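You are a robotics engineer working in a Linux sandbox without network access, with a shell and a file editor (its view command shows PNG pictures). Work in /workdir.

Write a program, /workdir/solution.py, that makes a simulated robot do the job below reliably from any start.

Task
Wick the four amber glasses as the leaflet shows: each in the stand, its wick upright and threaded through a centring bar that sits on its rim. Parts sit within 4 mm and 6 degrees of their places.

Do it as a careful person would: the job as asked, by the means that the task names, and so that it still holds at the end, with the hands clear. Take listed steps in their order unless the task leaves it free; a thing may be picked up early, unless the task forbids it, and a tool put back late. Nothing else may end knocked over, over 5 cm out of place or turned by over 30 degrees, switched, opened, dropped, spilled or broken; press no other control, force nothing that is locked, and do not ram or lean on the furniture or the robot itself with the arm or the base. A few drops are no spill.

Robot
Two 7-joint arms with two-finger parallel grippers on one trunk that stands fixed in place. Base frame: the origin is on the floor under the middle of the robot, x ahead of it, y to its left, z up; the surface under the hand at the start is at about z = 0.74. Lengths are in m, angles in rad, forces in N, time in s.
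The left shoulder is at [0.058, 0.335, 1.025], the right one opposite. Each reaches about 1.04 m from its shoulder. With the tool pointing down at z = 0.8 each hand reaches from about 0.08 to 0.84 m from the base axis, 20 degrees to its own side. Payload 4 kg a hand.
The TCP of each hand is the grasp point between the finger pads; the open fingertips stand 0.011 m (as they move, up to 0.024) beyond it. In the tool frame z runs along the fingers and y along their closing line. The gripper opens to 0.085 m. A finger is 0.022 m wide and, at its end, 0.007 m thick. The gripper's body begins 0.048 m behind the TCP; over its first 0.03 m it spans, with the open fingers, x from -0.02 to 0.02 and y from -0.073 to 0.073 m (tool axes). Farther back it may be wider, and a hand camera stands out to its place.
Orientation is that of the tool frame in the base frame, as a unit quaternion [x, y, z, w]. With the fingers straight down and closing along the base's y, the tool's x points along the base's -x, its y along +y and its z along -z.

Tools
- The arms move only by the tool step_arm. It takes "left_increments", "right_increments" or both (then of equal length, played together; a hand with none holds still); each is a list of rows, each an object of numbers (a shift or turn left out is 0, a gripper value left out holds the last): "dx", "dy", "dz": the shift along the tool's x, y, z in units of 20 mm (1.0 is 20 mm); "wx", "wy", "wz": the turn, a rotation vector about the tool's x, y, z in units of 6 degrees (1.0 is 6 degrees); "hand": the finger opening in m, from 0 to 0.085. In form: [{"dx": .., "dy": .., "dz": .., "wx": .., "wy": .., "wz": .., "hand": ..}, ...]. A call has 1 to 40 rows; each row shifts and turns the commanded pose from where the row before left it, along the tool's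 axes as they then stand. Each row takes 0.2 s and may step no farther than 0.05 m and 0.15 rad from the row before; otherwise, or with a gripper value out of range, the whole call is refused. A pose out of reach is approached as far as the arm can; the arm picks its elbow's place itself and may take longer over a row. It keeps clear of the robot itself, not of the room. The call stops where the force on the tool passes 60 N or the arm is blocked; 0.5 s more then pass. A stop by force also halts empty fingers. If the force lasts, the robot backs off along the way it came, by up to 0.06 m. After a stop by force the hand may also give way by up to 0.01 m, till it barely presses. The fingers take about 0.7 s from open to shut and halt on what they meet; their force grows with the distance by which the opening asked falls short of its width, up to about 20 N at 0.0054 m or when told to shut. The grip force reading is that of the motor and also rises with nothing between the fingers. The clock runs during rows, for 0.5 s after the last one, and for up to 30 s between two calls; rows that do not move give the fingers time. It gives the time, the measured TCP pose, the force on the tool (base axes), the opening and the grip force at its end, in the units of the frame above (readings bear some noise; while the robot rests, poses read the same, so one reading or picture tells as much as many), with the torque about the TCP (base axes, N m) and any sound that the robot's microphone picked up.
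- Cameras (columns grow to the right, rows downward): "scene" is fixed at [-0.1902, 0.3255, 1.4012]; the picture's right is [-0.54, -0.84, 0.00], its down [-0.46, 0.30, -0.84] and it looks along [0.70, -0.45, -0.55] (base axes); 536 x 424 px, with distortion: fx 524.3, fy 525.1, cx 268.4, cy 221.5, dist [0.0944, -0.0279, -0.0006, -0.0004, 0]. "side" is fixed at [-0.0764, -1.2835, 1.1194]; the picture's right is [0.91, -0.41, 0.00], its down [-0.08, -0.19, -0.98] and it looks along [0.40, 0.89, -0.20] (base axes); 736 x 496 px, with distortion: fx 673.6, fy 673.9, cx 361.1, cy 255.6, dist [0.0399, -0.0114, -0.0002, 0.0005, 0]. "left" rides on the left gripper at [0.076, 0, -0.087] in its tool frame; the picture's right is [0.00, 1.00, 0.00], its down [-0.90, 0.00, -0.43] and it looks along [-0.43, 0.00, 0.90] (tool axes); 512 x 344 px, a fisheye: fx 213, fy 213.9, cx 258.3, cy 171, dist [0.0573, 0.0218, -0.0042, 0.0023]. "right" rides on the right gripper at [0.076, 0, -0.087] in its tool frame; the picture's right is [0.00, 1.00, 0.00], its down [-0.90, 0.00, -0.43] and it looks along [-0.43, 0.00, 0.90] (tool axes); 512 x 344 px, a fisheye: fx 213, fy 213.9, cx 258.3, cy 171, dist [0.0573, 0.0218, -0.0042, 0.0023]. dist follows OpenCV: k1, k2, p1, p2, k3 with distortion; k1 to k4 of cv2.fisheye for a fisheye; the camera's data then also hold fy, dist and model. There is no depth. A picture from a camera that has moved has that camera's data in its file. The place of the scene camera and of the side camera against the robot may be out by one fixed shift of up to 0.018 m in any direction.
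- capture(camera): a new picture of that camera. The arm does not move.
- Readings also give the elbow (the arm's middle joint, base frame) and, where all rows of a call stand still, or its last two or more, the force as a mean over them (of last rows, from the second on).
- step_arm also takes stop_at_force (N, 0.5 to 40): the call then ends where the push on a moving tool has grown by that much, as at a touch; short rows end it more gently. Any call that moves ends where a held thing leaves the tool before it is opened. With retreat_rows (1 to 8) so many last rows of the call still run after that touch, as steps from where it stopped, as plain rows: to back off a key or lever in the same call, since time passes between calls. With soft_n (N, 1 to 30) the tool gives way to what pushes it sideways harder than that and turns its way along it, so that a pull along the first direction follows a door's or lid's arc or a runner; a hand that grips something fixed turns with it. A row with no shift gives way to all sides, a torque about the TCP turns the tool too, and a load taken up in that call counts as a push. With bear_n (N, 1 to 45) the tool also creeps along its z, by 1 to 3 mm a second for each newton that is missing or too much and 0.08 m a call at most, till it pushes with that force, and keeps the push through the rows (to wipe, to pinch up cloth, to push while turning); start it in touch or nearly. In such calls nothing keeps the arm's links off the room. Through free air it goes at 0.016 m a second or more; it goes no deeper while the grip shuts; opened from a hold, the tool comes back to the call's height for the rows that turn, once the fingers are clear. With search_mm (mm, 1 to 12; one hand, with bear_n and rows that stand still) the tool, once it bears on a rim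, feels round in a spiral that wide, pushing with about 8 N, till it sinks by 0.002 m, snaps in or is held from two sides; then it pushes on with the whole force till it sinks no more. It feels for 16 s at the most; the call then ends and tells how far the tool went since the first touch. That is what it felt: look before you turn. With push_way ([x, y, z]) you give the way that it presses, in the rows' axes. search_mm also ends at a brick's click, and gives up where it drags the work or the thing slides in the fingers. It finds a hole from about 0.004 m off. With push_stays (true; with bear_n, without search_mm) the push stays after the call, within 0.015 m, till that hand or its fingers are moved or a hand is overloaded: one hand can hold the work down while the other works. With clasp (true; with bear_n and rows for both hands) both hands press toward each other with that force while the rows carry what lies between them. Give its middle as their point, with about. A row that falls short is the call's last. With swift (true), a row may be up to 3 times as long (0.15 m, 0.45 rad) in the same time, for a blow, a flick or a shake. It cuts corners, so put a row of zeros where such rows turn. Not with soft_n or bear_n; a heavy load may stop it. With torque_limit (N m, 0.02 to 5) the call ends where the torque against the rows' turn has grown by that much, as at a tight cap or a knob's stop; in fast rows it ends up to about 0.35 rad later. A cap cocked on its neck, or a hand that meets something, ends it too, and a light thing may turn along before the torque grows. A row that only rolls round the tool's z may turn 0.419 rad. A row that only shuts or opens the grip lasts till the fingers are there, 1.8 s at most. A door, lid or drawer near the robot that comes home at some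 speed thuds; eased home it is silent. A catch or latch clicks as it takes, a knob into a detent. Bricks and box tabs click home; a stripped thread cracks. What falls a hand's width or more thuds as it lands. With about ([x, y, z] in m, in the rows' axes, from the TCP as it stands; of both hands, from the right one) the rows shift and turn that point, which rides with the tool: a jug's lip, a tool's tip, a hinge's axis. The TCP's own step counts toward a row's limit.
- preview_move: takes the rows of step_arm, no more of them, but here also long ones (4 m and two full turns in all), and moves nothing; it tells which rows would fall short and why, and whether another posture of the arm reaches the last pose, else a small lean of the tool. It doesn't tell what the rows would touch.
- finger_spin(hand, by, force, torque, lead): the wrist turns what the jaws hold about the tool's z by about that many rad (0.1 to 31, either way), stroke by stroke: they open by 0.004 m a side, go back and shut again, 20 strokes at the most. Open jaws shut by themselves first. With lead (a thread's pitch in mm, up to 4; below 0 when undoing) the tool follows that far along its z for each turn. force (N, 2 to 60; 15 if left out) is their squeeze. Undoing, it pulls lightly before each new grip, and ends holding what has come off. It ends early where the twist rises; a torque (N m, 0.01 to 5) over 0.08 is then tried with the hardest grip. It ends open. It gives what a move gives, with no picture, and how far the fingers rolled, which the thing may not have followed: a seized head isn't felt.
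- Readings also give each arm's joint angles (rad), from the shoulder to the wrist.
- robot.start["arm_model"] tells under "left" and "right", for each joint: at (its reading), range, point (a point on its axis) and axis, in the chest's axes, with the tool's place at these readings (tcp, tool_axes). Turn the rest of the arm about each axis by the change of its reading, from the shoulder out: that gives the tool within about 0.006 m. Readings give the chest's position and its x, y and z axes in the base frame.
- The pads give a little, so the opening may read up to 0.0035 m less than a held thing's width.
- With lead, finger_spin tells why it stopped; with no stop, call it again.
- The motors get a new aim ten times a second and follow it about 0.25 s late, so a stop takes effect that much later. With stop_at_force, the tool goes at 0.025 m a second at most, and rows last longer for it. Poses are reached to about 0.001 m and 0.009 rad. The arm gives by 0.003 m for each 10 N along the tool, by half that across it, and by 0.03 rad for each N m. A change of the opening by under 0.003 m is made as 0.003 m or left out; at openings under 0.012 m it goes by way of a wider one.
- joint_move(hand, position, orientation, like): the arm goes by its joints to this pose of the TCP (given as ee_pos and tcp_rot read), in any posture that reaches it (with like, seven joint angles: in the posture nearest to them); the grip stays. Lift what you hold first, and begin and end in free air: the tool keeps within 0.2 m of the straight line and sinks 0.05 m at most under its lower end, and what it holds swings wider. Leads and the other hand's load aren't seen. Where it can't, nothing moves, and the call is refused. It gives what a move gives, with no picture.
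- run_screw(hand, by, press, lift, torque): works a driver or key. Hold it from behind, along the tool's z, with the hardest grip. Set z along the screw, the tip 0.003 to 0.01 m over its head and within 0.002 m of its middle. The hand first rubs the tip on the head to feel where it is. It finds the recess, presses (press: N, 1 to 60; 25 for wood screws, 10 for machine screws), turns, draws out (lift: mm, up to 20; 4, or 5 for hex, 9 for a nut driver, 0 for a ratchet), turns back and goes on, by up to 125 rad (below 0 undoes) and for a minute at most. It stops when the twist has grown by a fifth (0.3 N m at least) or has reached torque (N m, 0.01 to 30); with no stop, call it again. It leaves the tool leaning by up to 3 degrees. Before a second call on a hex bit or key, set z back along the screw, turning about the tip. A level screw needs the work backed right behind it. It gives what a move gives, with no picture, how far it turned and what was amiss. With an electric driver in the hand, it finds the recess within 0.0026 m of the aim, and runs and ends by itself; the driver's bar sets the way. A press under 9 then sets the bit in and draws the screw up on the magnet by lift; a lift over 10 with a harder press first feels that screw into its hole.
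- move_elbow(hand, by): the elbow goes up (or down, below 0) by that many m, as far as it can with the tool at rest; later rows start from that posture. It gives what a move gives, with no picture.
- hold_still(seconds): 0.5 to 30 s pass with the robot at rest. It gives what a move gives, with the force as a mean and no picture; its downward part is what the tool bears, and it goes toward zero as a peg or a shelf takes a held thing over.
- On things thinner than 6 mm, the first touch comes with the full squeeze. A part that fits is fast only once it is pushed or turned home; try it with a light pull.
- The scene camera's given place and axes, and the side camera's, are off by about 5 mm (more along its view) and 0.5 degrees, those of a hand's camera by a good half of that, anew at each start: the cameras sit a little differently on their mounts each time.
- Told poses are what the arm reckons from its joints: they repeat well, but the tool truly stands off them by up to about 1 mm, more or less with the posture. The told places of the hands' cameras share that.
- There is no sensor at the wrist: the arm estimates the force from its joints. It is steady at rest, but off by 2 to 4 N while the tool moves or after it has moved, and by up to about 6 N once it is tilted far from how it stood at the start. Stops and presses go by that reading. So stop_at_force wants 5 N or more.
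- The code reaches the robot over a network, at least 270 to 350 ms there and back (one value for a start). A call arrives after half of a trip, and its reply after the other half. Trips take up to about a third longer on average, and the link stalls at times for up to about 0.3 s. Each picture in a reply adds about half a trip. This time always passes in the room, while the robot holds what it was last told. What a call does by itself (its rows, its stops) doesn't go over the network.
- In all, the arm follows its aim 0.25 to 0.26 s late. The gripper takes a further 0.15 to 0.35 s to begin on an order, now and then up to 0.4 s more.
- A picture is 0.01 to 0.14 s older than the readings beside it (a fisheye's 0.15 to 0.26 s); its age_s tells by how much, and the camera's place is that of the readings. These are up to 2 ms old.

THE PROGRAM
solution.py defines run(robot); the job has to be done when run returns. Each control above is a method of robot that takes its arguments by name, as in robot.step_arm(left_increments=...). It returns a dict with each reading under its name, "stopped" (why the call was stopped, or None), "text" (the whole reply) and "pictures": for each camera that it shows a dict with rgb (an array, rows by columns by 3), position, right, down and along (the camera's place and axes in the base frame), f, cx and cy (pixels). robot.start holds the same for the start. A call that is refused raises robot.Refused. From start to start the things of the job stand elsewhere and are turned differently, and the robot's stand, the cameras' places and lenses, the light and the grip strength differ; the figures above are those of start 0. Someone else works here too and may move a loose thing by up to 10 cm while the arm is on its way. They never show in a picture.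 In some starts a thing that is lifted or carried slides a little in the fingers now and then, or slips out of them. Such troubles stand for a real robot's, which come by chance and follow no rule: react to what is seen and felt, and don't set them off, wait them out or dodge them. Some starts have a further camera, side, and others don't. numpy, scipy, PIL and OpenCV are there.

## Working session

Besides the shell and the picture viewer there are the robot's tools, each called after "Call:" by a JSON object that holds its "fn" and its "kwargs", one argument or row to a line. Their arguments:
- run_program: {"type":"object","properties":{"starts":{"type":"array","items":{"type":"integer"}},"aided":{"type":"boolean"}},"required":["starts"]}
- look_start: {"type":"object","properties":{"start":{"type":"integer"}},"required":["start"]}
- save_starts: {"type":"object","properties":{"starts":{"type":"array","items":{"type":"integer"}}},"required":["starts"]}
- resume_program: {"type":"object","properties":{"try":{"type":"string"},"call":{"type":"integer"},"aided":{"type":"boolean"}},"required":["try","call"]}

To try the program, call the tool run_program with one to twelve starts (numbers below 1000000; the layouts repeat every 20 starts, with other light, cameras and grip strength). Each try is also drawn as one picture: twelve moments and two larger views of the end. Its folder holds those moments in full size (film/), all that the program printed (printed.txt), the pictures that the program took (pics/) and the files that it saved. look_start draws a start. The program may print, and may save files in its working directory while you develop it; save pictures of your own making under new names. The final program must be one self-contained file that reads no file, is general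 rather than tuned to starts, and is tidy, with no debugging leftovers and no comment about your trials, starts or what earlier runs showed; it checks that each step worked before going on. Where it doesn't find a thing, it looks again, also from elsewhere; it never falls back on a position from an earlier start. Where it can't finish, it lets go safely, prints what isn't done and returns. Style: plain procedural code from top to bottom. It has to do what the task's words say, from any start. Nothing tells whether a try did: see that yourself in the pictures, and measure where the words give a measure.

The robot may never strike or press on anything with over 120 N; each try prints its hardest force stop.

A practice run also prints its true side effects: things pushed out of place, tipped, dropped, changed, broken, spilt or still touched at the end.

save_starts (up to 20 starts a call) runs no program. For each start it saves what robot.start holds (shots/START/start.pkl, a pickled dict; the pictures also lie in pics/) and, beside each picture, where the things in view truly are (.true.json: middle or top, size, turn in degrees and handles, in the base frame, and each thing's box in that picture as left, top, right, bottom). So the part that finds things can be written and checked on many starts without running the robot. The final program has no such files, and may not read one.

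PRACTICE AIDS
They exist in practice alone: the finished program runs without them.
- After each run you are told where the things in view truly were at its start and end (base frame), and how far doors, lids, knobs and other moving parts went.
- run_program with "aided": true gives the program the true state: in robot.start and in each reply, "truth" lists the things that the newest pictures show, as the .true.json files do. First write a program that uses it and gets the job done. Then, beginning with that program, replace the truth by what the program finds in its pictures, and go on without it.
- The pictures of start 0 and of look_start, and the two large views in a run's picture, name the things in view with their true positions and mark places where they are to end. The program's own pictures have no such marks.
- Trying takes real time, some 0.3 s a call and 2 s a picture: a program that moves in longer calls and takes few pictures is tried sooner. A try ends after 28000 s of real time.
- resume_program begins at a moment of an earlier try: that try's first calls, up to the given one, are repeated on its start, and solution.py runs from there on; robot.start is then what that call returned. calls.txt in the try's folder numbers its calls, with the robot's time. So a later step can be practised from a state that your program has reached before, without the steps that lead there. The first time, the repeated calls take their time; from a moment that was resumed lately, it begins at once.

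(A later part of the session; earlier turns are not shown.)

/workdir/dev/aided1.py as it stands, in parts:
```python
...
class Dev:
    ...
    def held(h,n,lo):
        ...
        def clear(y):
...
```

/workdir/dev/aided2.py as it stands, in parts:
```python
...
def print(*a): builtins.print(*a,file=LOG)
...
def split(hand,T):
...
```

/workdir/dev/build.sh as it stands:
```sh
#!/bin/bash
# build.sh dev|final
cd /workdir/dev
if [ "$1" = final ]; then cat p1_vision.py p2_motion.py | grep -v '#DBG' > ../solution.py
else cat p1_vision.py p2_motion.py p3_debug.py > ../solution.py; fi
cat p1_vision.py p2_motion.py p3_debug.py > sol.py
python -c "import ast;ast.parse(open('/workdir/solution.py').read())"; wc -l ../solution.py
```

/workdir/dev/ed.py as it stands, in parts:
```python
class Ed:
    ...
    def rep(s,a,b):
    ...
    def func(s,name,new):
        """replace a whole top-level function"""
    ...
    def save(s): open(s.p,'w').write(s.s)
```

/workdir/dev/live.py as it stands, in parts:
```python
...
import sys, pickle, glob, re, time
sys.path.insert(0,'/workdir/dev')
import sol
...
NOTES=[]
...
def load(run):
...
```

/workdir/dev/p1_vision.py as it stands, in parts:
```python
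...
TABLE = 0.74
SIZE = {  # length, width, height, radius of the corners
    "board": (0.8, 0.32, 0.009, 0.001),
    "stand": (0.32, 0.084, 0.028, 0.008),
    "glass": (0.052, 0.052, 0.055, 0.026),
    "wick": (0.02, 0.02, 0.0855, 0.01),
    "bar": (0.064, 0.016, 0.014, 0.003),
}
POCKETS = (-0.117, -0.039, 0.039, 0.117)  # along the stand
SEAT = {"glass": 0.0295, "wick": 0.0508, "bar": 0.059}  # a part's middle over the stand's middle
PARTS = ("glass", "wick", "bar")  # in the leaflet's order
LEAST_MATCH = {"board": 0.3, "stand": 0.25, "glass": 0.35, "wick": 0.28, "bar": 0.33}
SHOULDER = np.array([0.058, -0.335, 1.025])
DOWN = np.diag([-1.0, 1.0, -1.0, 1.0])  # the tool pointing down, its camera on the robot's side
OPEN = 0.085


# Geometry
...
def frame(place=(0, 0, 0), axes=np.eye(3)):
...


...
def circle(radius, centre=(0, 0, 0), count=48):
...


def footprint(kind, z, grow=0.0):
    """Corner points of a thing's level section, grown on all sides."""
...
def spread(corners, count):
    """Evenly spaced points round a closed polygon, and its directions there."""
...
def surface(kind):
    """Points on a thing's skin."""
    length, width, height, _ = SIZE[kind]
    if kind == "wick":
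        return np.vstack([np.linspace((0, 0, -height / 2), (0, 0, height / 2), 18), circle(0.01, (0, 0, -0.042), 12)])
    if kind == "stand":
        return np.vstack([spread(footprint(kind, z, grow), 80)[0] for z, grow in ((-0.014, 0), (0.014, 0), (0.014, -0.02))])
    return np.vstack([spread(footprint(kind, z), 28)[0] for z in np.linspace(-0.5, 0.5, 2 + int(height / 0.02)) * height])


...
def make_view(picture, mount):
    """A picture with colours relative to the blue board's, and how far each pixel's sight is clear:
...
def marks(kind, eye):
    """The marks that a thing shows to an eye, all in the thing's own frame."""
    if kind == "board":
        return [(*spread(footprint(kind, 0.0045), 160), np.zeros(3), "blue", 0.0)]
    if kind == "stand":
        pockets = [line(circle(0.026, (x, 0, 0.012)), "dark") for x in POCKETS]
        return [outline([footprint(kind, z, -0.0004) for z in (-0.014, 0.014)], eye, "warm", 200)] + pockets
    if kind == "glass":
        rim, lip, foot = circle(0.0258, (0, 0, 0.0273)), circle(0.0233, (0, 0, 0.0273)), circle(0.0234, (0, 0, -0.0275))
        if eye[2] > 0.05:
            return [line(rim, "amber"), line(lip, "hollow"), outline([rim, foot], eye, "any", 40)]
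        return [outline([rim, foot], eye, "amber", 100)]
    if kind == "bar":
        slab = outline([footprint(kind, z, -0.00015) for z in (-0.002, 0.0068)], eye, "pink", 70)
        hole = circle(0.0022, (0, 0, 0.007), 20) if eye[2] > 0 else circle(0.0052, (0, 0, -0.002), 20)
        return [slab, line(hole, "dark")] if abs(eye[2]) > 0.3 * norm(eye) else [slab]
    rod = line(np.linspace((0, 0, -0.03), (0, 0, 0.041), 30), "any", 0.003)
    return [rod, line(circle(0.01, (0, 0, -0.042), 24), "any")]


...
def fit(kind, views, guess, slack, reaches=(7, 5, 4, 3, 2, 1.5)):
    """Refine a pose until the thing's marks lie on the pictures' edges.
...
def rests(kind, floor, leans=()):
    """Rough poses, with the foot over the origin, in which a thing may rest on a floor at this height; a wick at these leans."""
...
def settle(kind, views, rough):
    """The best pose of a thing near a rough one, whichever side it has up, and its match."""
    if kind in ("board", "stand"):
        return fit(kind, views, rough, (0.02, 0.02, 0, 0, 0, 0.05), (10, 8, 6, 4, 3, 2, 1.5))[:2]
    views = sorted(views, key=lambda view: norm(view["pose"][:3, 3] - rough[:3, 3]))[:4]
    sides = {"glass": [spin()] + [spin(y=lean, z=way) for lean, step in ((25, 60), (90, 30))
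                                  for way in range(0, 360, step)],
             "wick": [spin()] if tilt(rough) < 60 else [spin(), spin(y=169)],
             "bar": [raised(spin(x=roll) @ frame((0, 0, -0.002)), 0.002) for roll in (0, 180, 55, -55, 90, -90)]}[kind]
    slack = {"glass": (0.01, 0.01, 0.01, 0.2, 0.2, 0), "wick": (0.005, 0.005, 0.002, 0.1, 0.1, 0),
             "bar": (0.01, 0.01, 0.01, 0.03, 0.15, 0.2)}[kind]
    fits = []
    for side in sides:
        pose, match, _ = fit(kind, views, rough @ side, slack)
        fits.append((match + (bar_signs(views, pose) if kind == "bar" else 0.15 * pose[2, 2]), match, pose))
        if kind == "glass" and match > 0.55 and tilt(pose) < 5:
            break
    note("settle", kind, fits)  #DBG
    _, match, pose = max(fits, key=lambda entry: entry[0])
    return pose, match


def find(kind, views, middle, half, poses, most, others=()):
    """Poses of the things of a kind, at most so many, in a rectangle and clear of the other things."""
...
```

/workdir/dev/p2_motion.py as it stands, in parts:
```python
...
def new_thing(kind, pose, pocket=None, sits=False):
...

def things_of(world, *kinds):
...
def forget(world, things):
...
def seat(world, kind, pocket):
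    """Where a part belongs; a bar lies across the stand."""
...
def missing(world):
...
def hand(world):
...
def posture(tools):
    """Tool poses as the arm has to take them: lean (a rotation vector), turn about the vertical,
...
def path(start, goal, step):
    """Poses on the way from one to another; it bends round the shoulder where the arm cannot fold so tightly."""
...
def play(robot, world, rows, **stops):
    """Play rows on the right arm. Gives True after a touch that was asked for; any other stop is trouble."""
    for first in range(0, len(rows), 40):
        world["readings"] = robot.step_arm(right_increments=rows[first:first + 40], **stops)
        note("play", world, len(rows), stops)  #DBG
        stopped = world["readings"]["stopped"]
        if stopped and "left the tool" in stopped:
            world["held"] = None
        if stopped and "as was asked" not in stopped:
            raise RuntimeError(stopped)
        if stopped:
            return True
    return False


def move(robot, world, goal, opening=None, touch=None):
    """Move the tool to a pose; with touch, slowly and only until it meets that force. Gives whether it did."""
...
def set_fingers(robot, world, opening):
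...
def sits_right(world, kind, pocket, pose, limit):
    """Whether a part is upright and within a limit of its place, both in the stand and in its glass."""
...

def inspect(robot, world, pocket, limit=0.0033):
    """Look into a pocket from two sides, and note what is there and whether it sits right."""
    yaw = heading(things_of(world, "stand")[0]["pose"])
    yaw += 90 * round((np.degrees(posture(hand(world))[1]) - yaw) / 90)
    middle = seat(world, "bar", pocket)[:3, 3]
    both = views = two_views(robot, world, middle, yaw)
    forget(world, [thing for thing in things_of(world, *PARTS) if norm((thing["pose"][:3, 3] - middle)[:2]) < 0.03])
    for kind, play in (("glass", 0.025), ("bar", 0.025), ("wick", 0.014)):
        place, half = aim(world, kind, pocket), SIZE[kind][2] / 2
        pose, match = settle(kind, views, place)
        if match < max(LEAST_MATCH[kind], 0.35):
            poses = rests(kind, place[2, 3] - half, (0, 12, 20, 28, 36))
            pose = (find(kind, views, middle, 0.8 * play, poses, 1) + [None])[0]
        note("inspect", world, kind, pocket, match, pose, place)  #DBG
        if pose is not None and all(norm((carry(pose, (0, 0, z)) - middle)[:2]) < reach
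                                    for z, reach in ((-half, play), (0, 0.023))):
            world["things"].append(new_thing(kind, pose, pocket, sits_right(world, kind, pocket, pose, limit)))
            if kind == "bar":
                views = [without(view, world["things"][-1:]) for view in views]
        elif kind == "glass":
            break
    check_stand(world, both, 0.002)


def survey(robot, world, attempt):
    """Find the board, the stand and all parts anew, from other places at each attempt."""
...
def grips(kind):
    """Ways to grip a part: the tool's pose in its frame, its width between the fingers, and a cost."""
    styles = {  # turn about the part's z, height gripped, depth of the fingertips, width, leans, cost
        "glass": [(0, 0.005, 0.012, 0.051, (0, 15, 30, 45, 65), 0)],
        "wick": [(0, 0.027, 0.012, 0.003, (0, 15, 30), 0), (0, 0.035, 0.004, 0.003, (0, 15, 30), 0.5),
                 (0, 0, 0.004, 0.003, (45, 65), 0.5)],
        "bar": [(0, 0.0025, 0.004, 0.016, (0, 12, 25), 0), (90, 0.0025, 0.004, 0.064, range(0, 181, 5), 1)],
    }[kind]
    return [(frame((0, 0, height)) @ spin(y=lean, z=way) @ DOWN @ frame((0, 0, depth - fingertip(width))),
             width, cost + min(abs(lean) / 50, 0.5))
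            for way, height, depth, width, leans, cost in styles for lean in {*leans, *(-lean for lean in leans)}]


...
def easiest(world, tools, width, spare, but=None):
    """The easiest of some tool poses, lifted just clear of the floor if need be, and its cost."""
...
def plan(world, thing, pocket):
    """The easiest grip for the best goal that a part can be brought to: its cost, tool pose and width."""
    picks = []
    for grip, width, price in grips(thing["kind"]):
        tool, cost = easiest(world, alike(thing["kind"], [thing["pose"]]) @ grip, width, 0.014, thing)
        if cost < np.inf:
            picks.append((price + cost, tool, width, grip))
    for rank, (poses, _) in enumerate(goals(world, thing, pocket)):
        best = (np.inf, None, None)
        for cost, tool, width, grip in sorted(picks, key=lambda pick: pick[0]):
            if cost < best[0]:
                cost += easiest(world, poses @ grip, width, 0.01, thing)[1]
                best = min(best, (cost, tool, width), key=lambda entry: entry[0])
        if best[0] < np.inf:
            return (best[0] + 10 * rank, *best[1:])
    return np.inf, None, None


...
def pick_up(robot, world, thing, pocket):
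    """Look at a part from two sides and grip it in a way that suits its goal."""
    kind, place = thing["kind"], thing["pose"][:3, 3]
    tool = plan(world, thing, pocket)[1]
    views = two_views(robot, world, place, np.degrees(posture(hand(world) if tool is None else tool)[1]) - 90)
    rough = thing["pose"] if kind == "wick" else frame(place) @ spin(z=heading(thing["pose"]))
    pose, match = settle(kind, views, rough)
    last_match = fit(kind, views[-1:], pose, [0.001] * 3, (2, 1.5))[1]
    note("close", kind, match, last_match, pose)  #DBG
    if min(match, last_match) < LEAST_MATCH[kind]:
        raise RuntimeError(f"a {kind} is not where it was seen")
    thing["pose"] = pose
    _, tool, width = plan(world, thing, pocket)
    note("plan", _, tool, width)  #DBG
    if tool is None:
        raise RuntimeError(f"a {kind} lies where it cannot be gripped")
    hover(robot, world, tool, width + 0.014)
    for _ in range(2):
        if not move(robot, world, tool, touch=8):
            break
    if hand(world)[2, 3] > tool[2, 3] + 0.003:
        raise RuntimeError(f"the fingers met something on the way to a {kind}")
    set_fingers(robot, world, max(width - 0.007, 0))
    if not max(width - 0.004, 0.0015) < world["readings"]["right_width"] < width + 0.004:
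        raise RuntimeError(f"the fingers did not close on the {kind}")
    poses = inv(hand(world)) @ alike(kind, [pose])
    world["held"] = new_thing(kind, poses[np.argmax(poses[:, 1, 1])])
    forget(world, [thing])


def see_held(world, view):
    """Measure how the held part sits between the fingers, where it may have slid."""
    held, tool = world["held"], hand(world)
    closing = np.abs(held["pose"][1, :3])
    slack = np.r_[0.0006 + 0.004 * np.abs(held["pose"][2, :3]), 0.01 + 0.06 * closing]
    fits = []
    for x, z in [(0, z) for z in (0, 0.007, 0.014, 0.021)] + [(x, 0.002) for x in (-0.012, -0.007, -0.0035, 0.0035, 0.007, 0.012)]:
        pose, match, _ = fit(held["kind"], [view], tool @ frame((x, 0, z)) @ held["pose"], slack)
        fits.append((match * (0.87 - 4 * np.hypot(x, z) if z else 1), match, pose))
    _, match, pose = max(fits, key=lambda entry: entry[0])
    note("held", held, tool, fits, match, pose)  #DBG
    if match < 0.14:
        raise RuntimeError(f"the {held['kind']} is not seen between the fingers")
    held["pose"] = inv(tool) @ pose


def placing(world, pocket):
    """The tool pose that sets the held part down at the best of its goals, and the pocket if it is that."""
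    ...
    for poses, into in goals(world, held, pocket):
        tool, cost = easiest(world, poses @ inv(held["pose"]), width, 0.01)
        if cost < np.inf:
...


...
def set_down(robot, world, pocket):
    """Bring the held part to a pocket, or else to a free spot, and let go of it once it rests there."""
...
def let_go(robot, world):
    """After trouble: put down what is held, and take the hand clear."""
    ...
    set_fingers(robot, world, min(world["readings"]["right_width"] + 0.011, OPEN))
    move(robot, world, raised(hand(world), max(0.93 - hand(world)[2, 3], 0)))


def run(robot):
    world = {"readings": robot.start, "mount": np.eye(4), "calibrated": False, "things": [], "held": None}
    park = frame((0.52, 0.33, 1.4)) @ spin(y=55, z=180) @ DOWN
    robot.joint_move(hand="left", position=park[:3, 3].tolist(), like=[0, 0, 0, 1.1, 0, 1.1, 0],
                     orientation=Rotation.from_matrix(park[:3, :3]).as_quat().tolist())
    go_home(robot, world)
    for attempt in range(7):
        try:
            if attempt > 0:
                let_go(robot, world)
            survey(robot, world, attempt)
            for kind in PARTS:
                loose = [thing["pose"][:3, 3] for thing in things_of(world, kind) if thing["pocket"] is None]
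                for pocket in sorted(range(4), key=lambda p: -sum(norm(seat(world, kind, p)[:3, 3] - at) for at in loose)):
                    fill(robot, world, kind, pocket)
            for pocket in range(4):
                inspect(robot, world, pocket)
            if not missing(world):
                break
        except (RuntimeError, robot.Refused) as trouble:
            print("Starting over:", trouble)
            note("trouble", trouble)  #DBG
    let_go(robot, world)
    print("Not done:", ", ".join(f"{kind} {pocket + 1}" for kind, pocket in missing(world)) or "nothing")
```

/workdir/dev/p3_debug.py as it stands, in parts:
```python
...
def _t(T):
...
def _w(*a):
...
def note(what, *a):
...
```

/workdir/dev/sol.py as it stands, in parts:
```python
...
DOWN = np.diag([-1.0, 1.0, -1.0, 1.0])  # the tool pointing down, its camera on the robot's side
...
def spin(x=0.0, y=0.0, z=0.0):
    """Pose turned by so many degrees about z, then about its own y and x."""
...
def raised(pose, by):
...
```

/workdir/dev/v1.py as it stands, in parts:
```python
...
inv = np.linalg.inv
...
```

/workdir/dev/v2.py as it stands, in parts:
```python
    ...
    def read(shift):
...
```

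```bash
cd /workdir/dev; cat ed.py; cat > /tmp/e.py <<'E'
import sys; sys.path.insert(0,'/workdir/dev')
from ed import Ed
e=Ed('/workdir/dev/p1_vision.py')
e.rep('''    return np.vstack([spread(footprint(kind, z), 28)[0] for z in np.linspace(-0.5, 0.5, 2 + int(height / 0.02)) * height])
''','''    rings = [spread(footprint(kind, z), 28)[0] for z in np.linspace(-0.5, 0.5, 2 + int(height / 0.02)) * height]
    return np.vstack(rings + [circle(LIP, (0, 0, height / 2), 28)] * (kind == "glass"))
''')
e.rep('''POCKETS = (''','''LIP = 0.0233  # the inner radius of a glass's rim
POCKETS = (''')
e.rep('circle(0.0233, (0, 0, 0.0273))','circle(LIP, (0, 0, 0.0273))')
e.rep('''OPEN = 0.085
''','''OPEN = 0.085
SPARE = {"glass": 0.011, "wick": 0.011, "bar": 0.006}  # opening to let go; at a bar, more would catch the rim
''')
e.rep('''        return fit(kind, views, rough, (0.02, 0.02, 0, 0, 0, 0.05), (10, 8, 6, 4, 3, 2, 1.5))[:2]''',
'''        return fit(kind, views, rough, (0.02, 0.02, 0, 0, 0, 0.05, 0, 0, 0.004), (10, 8, 6, 4, 3, 2, 1.5))[:2]''')
e.rep('"board": 0.3, "stand": 0.25','"board": 0.22, "stand": 0.25')
e.save()
e=Ed('/workdir/dev/p2_motion.py')
e.rep('''        "bar": [(0, 0.0025, 0.004, 0.016, (0, 12, 25), 0), (90, 0.0025, 0.004, 0.064, range(0, 181, 5), 1)],''',
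'''        "bar": [(0, 0.0025, 0.004, 0.016, (0, 12, 25), 0), (0, 0.0045, 0.004, 0.016, (0, 12, 25), 0.3),
                (90, 0.0025, 0.004, 0.064, range(0, 181, 5), 1)],''')
e.rep('easiest(world, poses @ grip, width, 0.01, thing)','easiest(world, poses @ grip, width, SPARE[thing["kind"]], thing)')
e.rep('easiest(world, poses @ inv(held["pose"]), width, 0.01)','easiest(world, poses @ inv(held["pose"]), width, SPARE[held["kind"]])')
e.rep('''    world["held"] = None
    set_fingers(robot, world, min(world["readings"]["right_width"] + 0.011, OPEN))''','''    world["held"] = None
    set_fingers(robot, world, min(world["readings"]["right_width"] + SPARE[held["kind"]], OPEN))''')
e.rep('''match * (0.87 - 4 * np.hypot(x, z) if z else 1)''','''match * (1 - 0.15 * np.count_nonzero((x, z)) - 4 * np.hypot(x, z))''')
e.rep('''def inspect(robot, world, pocket, limit=0.0033):
    """Look into a pocket from two sides, and note what is there and whether it sits right."""''',
'''def inspect(robot, world, pocket, latest=None):
    """Look into a pocket from two sides, and note what is there and whether it sits right;
    most strictly for the kind of part that was put there last."""''')
e.rep('''            world["things"].append(new_thing(kind, pose, pocket, sits_right(world, kind, pocket, pose, limit)))''',
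'''            sits = sits_right(world, kind, pocket, pose, 0.0026 if kind == latest else 0.0033)
            world["things"].append(new_thing(kind, pose, pocket, sits))''')
e.rep('''    forget(world, [thing])

''','''    forget(world, [thing])
    for wick in things_of(world, "wick"):
        if kind == "bar" and wick["sits"] and wick["pocket"] == thing["pocket"]:  # it stands up straight once it is free
            foot = frame((0, 0, -SIZE["wick"][2] / 2))
            wick["pose"] = frame((wick["pose"] @ foot)[:3, 3]) @ inv(foot)

''')
e.func('fill','''def next_job(world):
    """The first kind of part that is missing, its pocket, and the thing to move for that:
    the topmost one that is in the way there, or else a loose one."""
    kind = missing(world)[0][0]
    loose = [thing for thing in things_of(world, kind) if thing["pocket"] is None]

    def distance(thing, pocket):
        return norm((thing["pose"] - seat(world, kind, pocket))[:3, 3])

    def in_the_way(pocket):
        return [thing for above in PARTS[PARTS.index(kind):] for thing in things_of(world, above) if thing["pocket"] == pocket]

    pocket = max((pocket for lacking, pocket in missing(world) if lacking == kind),
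                 key=lambda pocket: (len(in_the_way(pocket)), sum(distance(thing, pocket) for thing in loose)))
    if in_the_way(pocket):
        return kind, pocket, in_the_way(pocket)[-1]
    if not loose:
        raise RuntimeError(f"a {kind} is not in sight")
    return kind, pocket, min(loose, key=lambda thing: plan(world, thing, pocket)[0] + 5 * distance(thing, pocket))


def fill(robot, world):
    """Fill the places in the leaflet's order, looking after each part whether it sits right."""
    jobs = []
    while missing(world):
        kind, pocket, thing = next_job(world)
        jobs.append((kind, pocket))
        if jobs.count((kind, pocket)) > 6:
            raise RuntimeError(f"a {kind} does not sit right")
        goal = pocket if thing["kind"] == kind else None
        note("fill", kind, pocket, thing)  #DBG
        pick_up(robot, world, thing, goal)
        if set_down(robot, world, goal) is not None:
            inspect(robot, world, pocket, kind)
''')
e.rep('''            for kind in PARTS:
                loose = [thing["pose"][:3, 3] for thing in things_of(world, kind) if thing["pocket"] is None]
                for pocket in sorted(range(4), key=lambda p: -sum(norm(seat(world, kind, p)[:3, 3] - at) for at in loose)):
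                    fill(robot, world, kind, pocket)
''','''            fill(robot, world)
''')
e.save()
E
python /tmp/e.py && ./build.sh dev && cat > /tmp/a.py <<'E'
import sys; sys.path.insert(0,'/workdir/dev')
from live import *
for run in ('014_start131','014_start134','014_start126','014_start128'):
  L,M,P=load(run)
  ns=sorted(P)[:6]
  views=[make_view(P[n][0],np.eye(4)) for n in ns]
  NOTES.clear()
  for kind,floor in (('board',TABLE),('stand',.749)):
    find(kind,views,(0.47,-0.15),(0.22,0.3),rests(kind,floor),1)
  print(run,[(n[1],round(n[3],2),np.round(n[4][:3,3]*1e3,1)) for n in NOTES if n[0]=='find'],[t['centre'] for t in P[ns[2]][1] if 'stand' in t['name']], M[:3,3]*1e3)
E
python /tmp/a.py
```

```text
class Ed:
    def __init__(s,p): s.p=p; s.s=open(p).read()
    def rep(s,a,b):
        assert s.s.count(a)==1,(s.s.count(a),a); s.s=s.s.replace(a,b)
    def func(s,name,new):
        """replace a whole top-level function"""
        import re
        m=re.search(r'^def %s\(.*?(?=^def |^# |\Z)'%name,s.s,re.S|re.M); assert m,name
        tail='\n\n\n' if m.end()<len(s.s) else '\n'
        s.s=s.s[:m.start()]+(new.strip('\n')+tail if new else '')+s.s[m.end():]
    def save(s): open(s.p,'w').write(s.s)
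1073 ../solution.py
014_start131 [('board', np.float64(0.68), array([ 505. , -118.2,  744.5])), ('stand', np.float64(0.63), array([ 569.5, -118.8,  763. ]))] [[0.568, -0.12, 0.763]] [1.24 0.77 8.34]
014_start134 [('board', np.float64(0.74), array([ 450.5, -168. ,  744.5])), ('stand', np.float64(0.71), array([ 515.4, -167.9,  763. ]))] [[0.518, -0.17, 0.763]] [0.55 0.2  1.43]
014_start126 [('board', np.float64(0.71), array([ 400.7, -166.8,  744.5])), ('stand', np.float64(0.69), array([ 465.6, -167. ,  763. ]))] [[0.468, -0.17, 0.763]] [ 0.41 -1.03  0.77]
014_start128 [('board', np.float64(0.67), array([ 400. , -168.4,  744.5])), ('stand', np.float64(0.68), array([ 464.1, -168.7,  763. ]))] [[0.468, -0.17, 0.763]] [-0.13 -1.76 -0.28]
```

```bash
cd /workdir/dev; cat > /tmp/e.py <<'E'
import sys; sys.path.insert(0,'/workdir/dev')
from ed import Ed
e=Ed('/workdir/dev/p2_motion.py')
e.rep('''        if set_down(robot, world, goal) is not None:
            inspect''','''        if set_down(robot, world, goal) is not None or thing["pocket"] is not None:
            inspect''')
e.func('go_home','''def swing(robot, side, places, lean, like):
    """Bring an arm by its joints to the first of these places that it can get to. Gives the readings, or None."""
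    orientation = Rotation.from_matrix((spin(y=lean, z=180) @ DOWN)[:3, :3]).as_quat().tolist()
    for place in places:
        try:
            return robot.joint_move(hand=side, position=place, orientation=orientation, like=like)
        except robot.Refused:
            continue
    print(f"The {side} arm could not change its posture.")
    return None


def go_home(robot, world):
    """Bring the arm into its usual posture, high over the table."""
    move(robot, world, raised(hand(world), max(1.03 - hand(world)[2, 3], 0)))
    homes = [[0.45, -0.42, 1.07], [0.42, -0.2, 1.07], [0.36, -0.55, 1.07]]
    world["readings"] = swing(robot, "right", homes, 0, [-0.2, 0.3, 0, 1.5, 0, 1.35, 0.2]) or world["readings"]
''')
e.func('run','''def run(robot):
    world = {"readings": robot.start, "mount": np.eye(4), "calibrated": False, "things": [], "held": None}
    swing(robot, "left", [[0.52, 0.33, 1.4], [0.48, 0.3, 1.33]], 55, [0, 0, 0, 1.1, 0, 1.1, 0])
    for attempt in range(12):
        try:
            if attempt == 0:
                go_home(robot, world)
            else:
                let_go(robot, world)
            survey(robot, world, attempt)
            fill(robot, world)
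            for pocket in range(4):
                inspect(robot, world, pocket)
            if not missing(world):
                break
        except (RuntimeError, robot.Refused) as trouble:
            print("Looking again:", trouble)
            note("trouble", trouble)  #DBG
    try:
        let_go(robot, world)
    except (RuntimeError, robot.Refused) as trouble:
        print("The hand may not be clear:", trouble)
    print("Not done:", ", ".join(f"{kind} in pocket {pocket + 1}" for kind, pocket in missing(world)) or "nothing")
''')
e.rep('max(0.93 - hand(world)[2, 3], 0)','max(0.97 - hand(world)[2, 3], 0)')
e.save()
E
python /tmp/e.py
cat > p4_fault.py <<'E'


# practice only: drop a part on purpose to exercise the recovery
_play = play
_S = {'rng': None, 'n': {}, 'at': {}}
def play(robot, world, rows, **stops):
    if _S['rng'] is None:
        _S['rng'] = np.random.default_rng(int(robot.start['pictures']['right']['rgb'].astype(np.int64).sum()))
        _S['at'] = {k: int(_S['rng'].integers(1, 5)) for k in _KINDS}
    held, rng = world['held'], _S['rng']
    side = norm(np.sum([[r.get('dx', 0), r.get('dy', 0), r.get('dz', 0)] for r in rows[:1]], 0) @ hand(world)[:2, :3].T)
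    if held is not None and not stops and len(rows) >= 7 and side > 0.3:
        k = held['kind']; _S['n'][k] = _S['n'].get(k, 0) + 1
        if _S['n'][k] == _S['at'].get(k):
            i = int(rng.integers(int(0.45 * (len(rows) - 2)), len(rows) - 3))
            rows = [dict(r) for r in rows[:min(i + 4, len(rows) - 1)]]
            rows[i]['hand'] = min(world['readings']['right_width'] + 0.012, OPEN)
            _play(robot, world, rows); world['held'] = None
            _w('INJECT', k, _t(hand(world)))
            raise RuntimeError('injected drop of ' + k)
    return _play(robot, world, rows, **stops)
E
cat > build.sh <<'E'
#!/bin/bash
# build.sh dev|final|fault "kinds"
cd /workdir/dev
if [ "$1" = final ]; then cat p1_vision.py p2_motion.py | grep -v '#DBG' > ../solution.py
elif [ "$1" = fault ]; then (cat p1_vision.py p2_motion.py p3_debug.py p4_fault.py; echo "_KINDS = '$2'.split()") > ../solution.py
else cat p1_vision.py p2_motion.py p3_debug.py > ../solution.py; fi
cat p1_vision.py p2_motion.py p3_debug.py > sol.py
python -c "import ast;ast.parse(open('/workdir/solution.py').read())"; wc -l ../solution.py
E
./build.sh final; python - <<'E'
import sys; sys.path.insert(0,'/workdir/dev')
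from sol import *
print(Rotation.from_matrix((spin(y=0, z=180) @ DOWN)[:3, :3]).as_quat())
E
python t_plan.py 14 12 18 2>&1 | tail -40
```

```text
999 ../solution.py
[ 1. -0.  0.  0.]
14 7s g0.0:-86/0>-90/0 g0.0:-89/0>-90/0 g0.1:-90/0>-90/0 g0.8:-140/15>-75/15 w0.0:-90/0>-90/0 w0.0:-90/0>-90/0 w0.0:-90/0>-90/0 w0.0:-90/0>-90/0 b0.8:-170/0>0/0 b1.4:-92/12>-180/12 b0.7:-66/0>-180/0 b1.6:-41/12>-180/12
12 7s g0.0:-96/0>-90/0 g0.1:-90/0>-90/0 g0.0:-86/0>-90/0 g1.0:-125/15>-75/15 w0.0:-90/0>-90/0 w0.0:-90/0>-90/0 w0.0:-90/0>-90/0 w0.0:-90/0>-90/0 b0.8:-52/0>0/0 b0.8:-204/0>0/0 b1.5:-83/0>-180/0 b0.9:-58/0>-180/0
18 10s g0.0:-88/0>-90/0 g0.0:-89/0>-90/0 g0.0:-97/0>-90/0 g0.4:-87/0>-90/0 w0.0:-90/0>-90/0 w0.0:-90/0>-90/0 w0.0:-90/0>-90/0 w0.0:-90/0>-90/0 b1.2:-110/12>-180/12 b0.7:-79/0>-180/0 b0.7:-92/0>-180/0 B24.3:-168/45>-90/30 aside t105 B4.1:-90/40>-270/65
```

```bash
cd /workdir/dev; ./build.sh fault "glass wick bar"
```

```text
1104 ../solution.py
```

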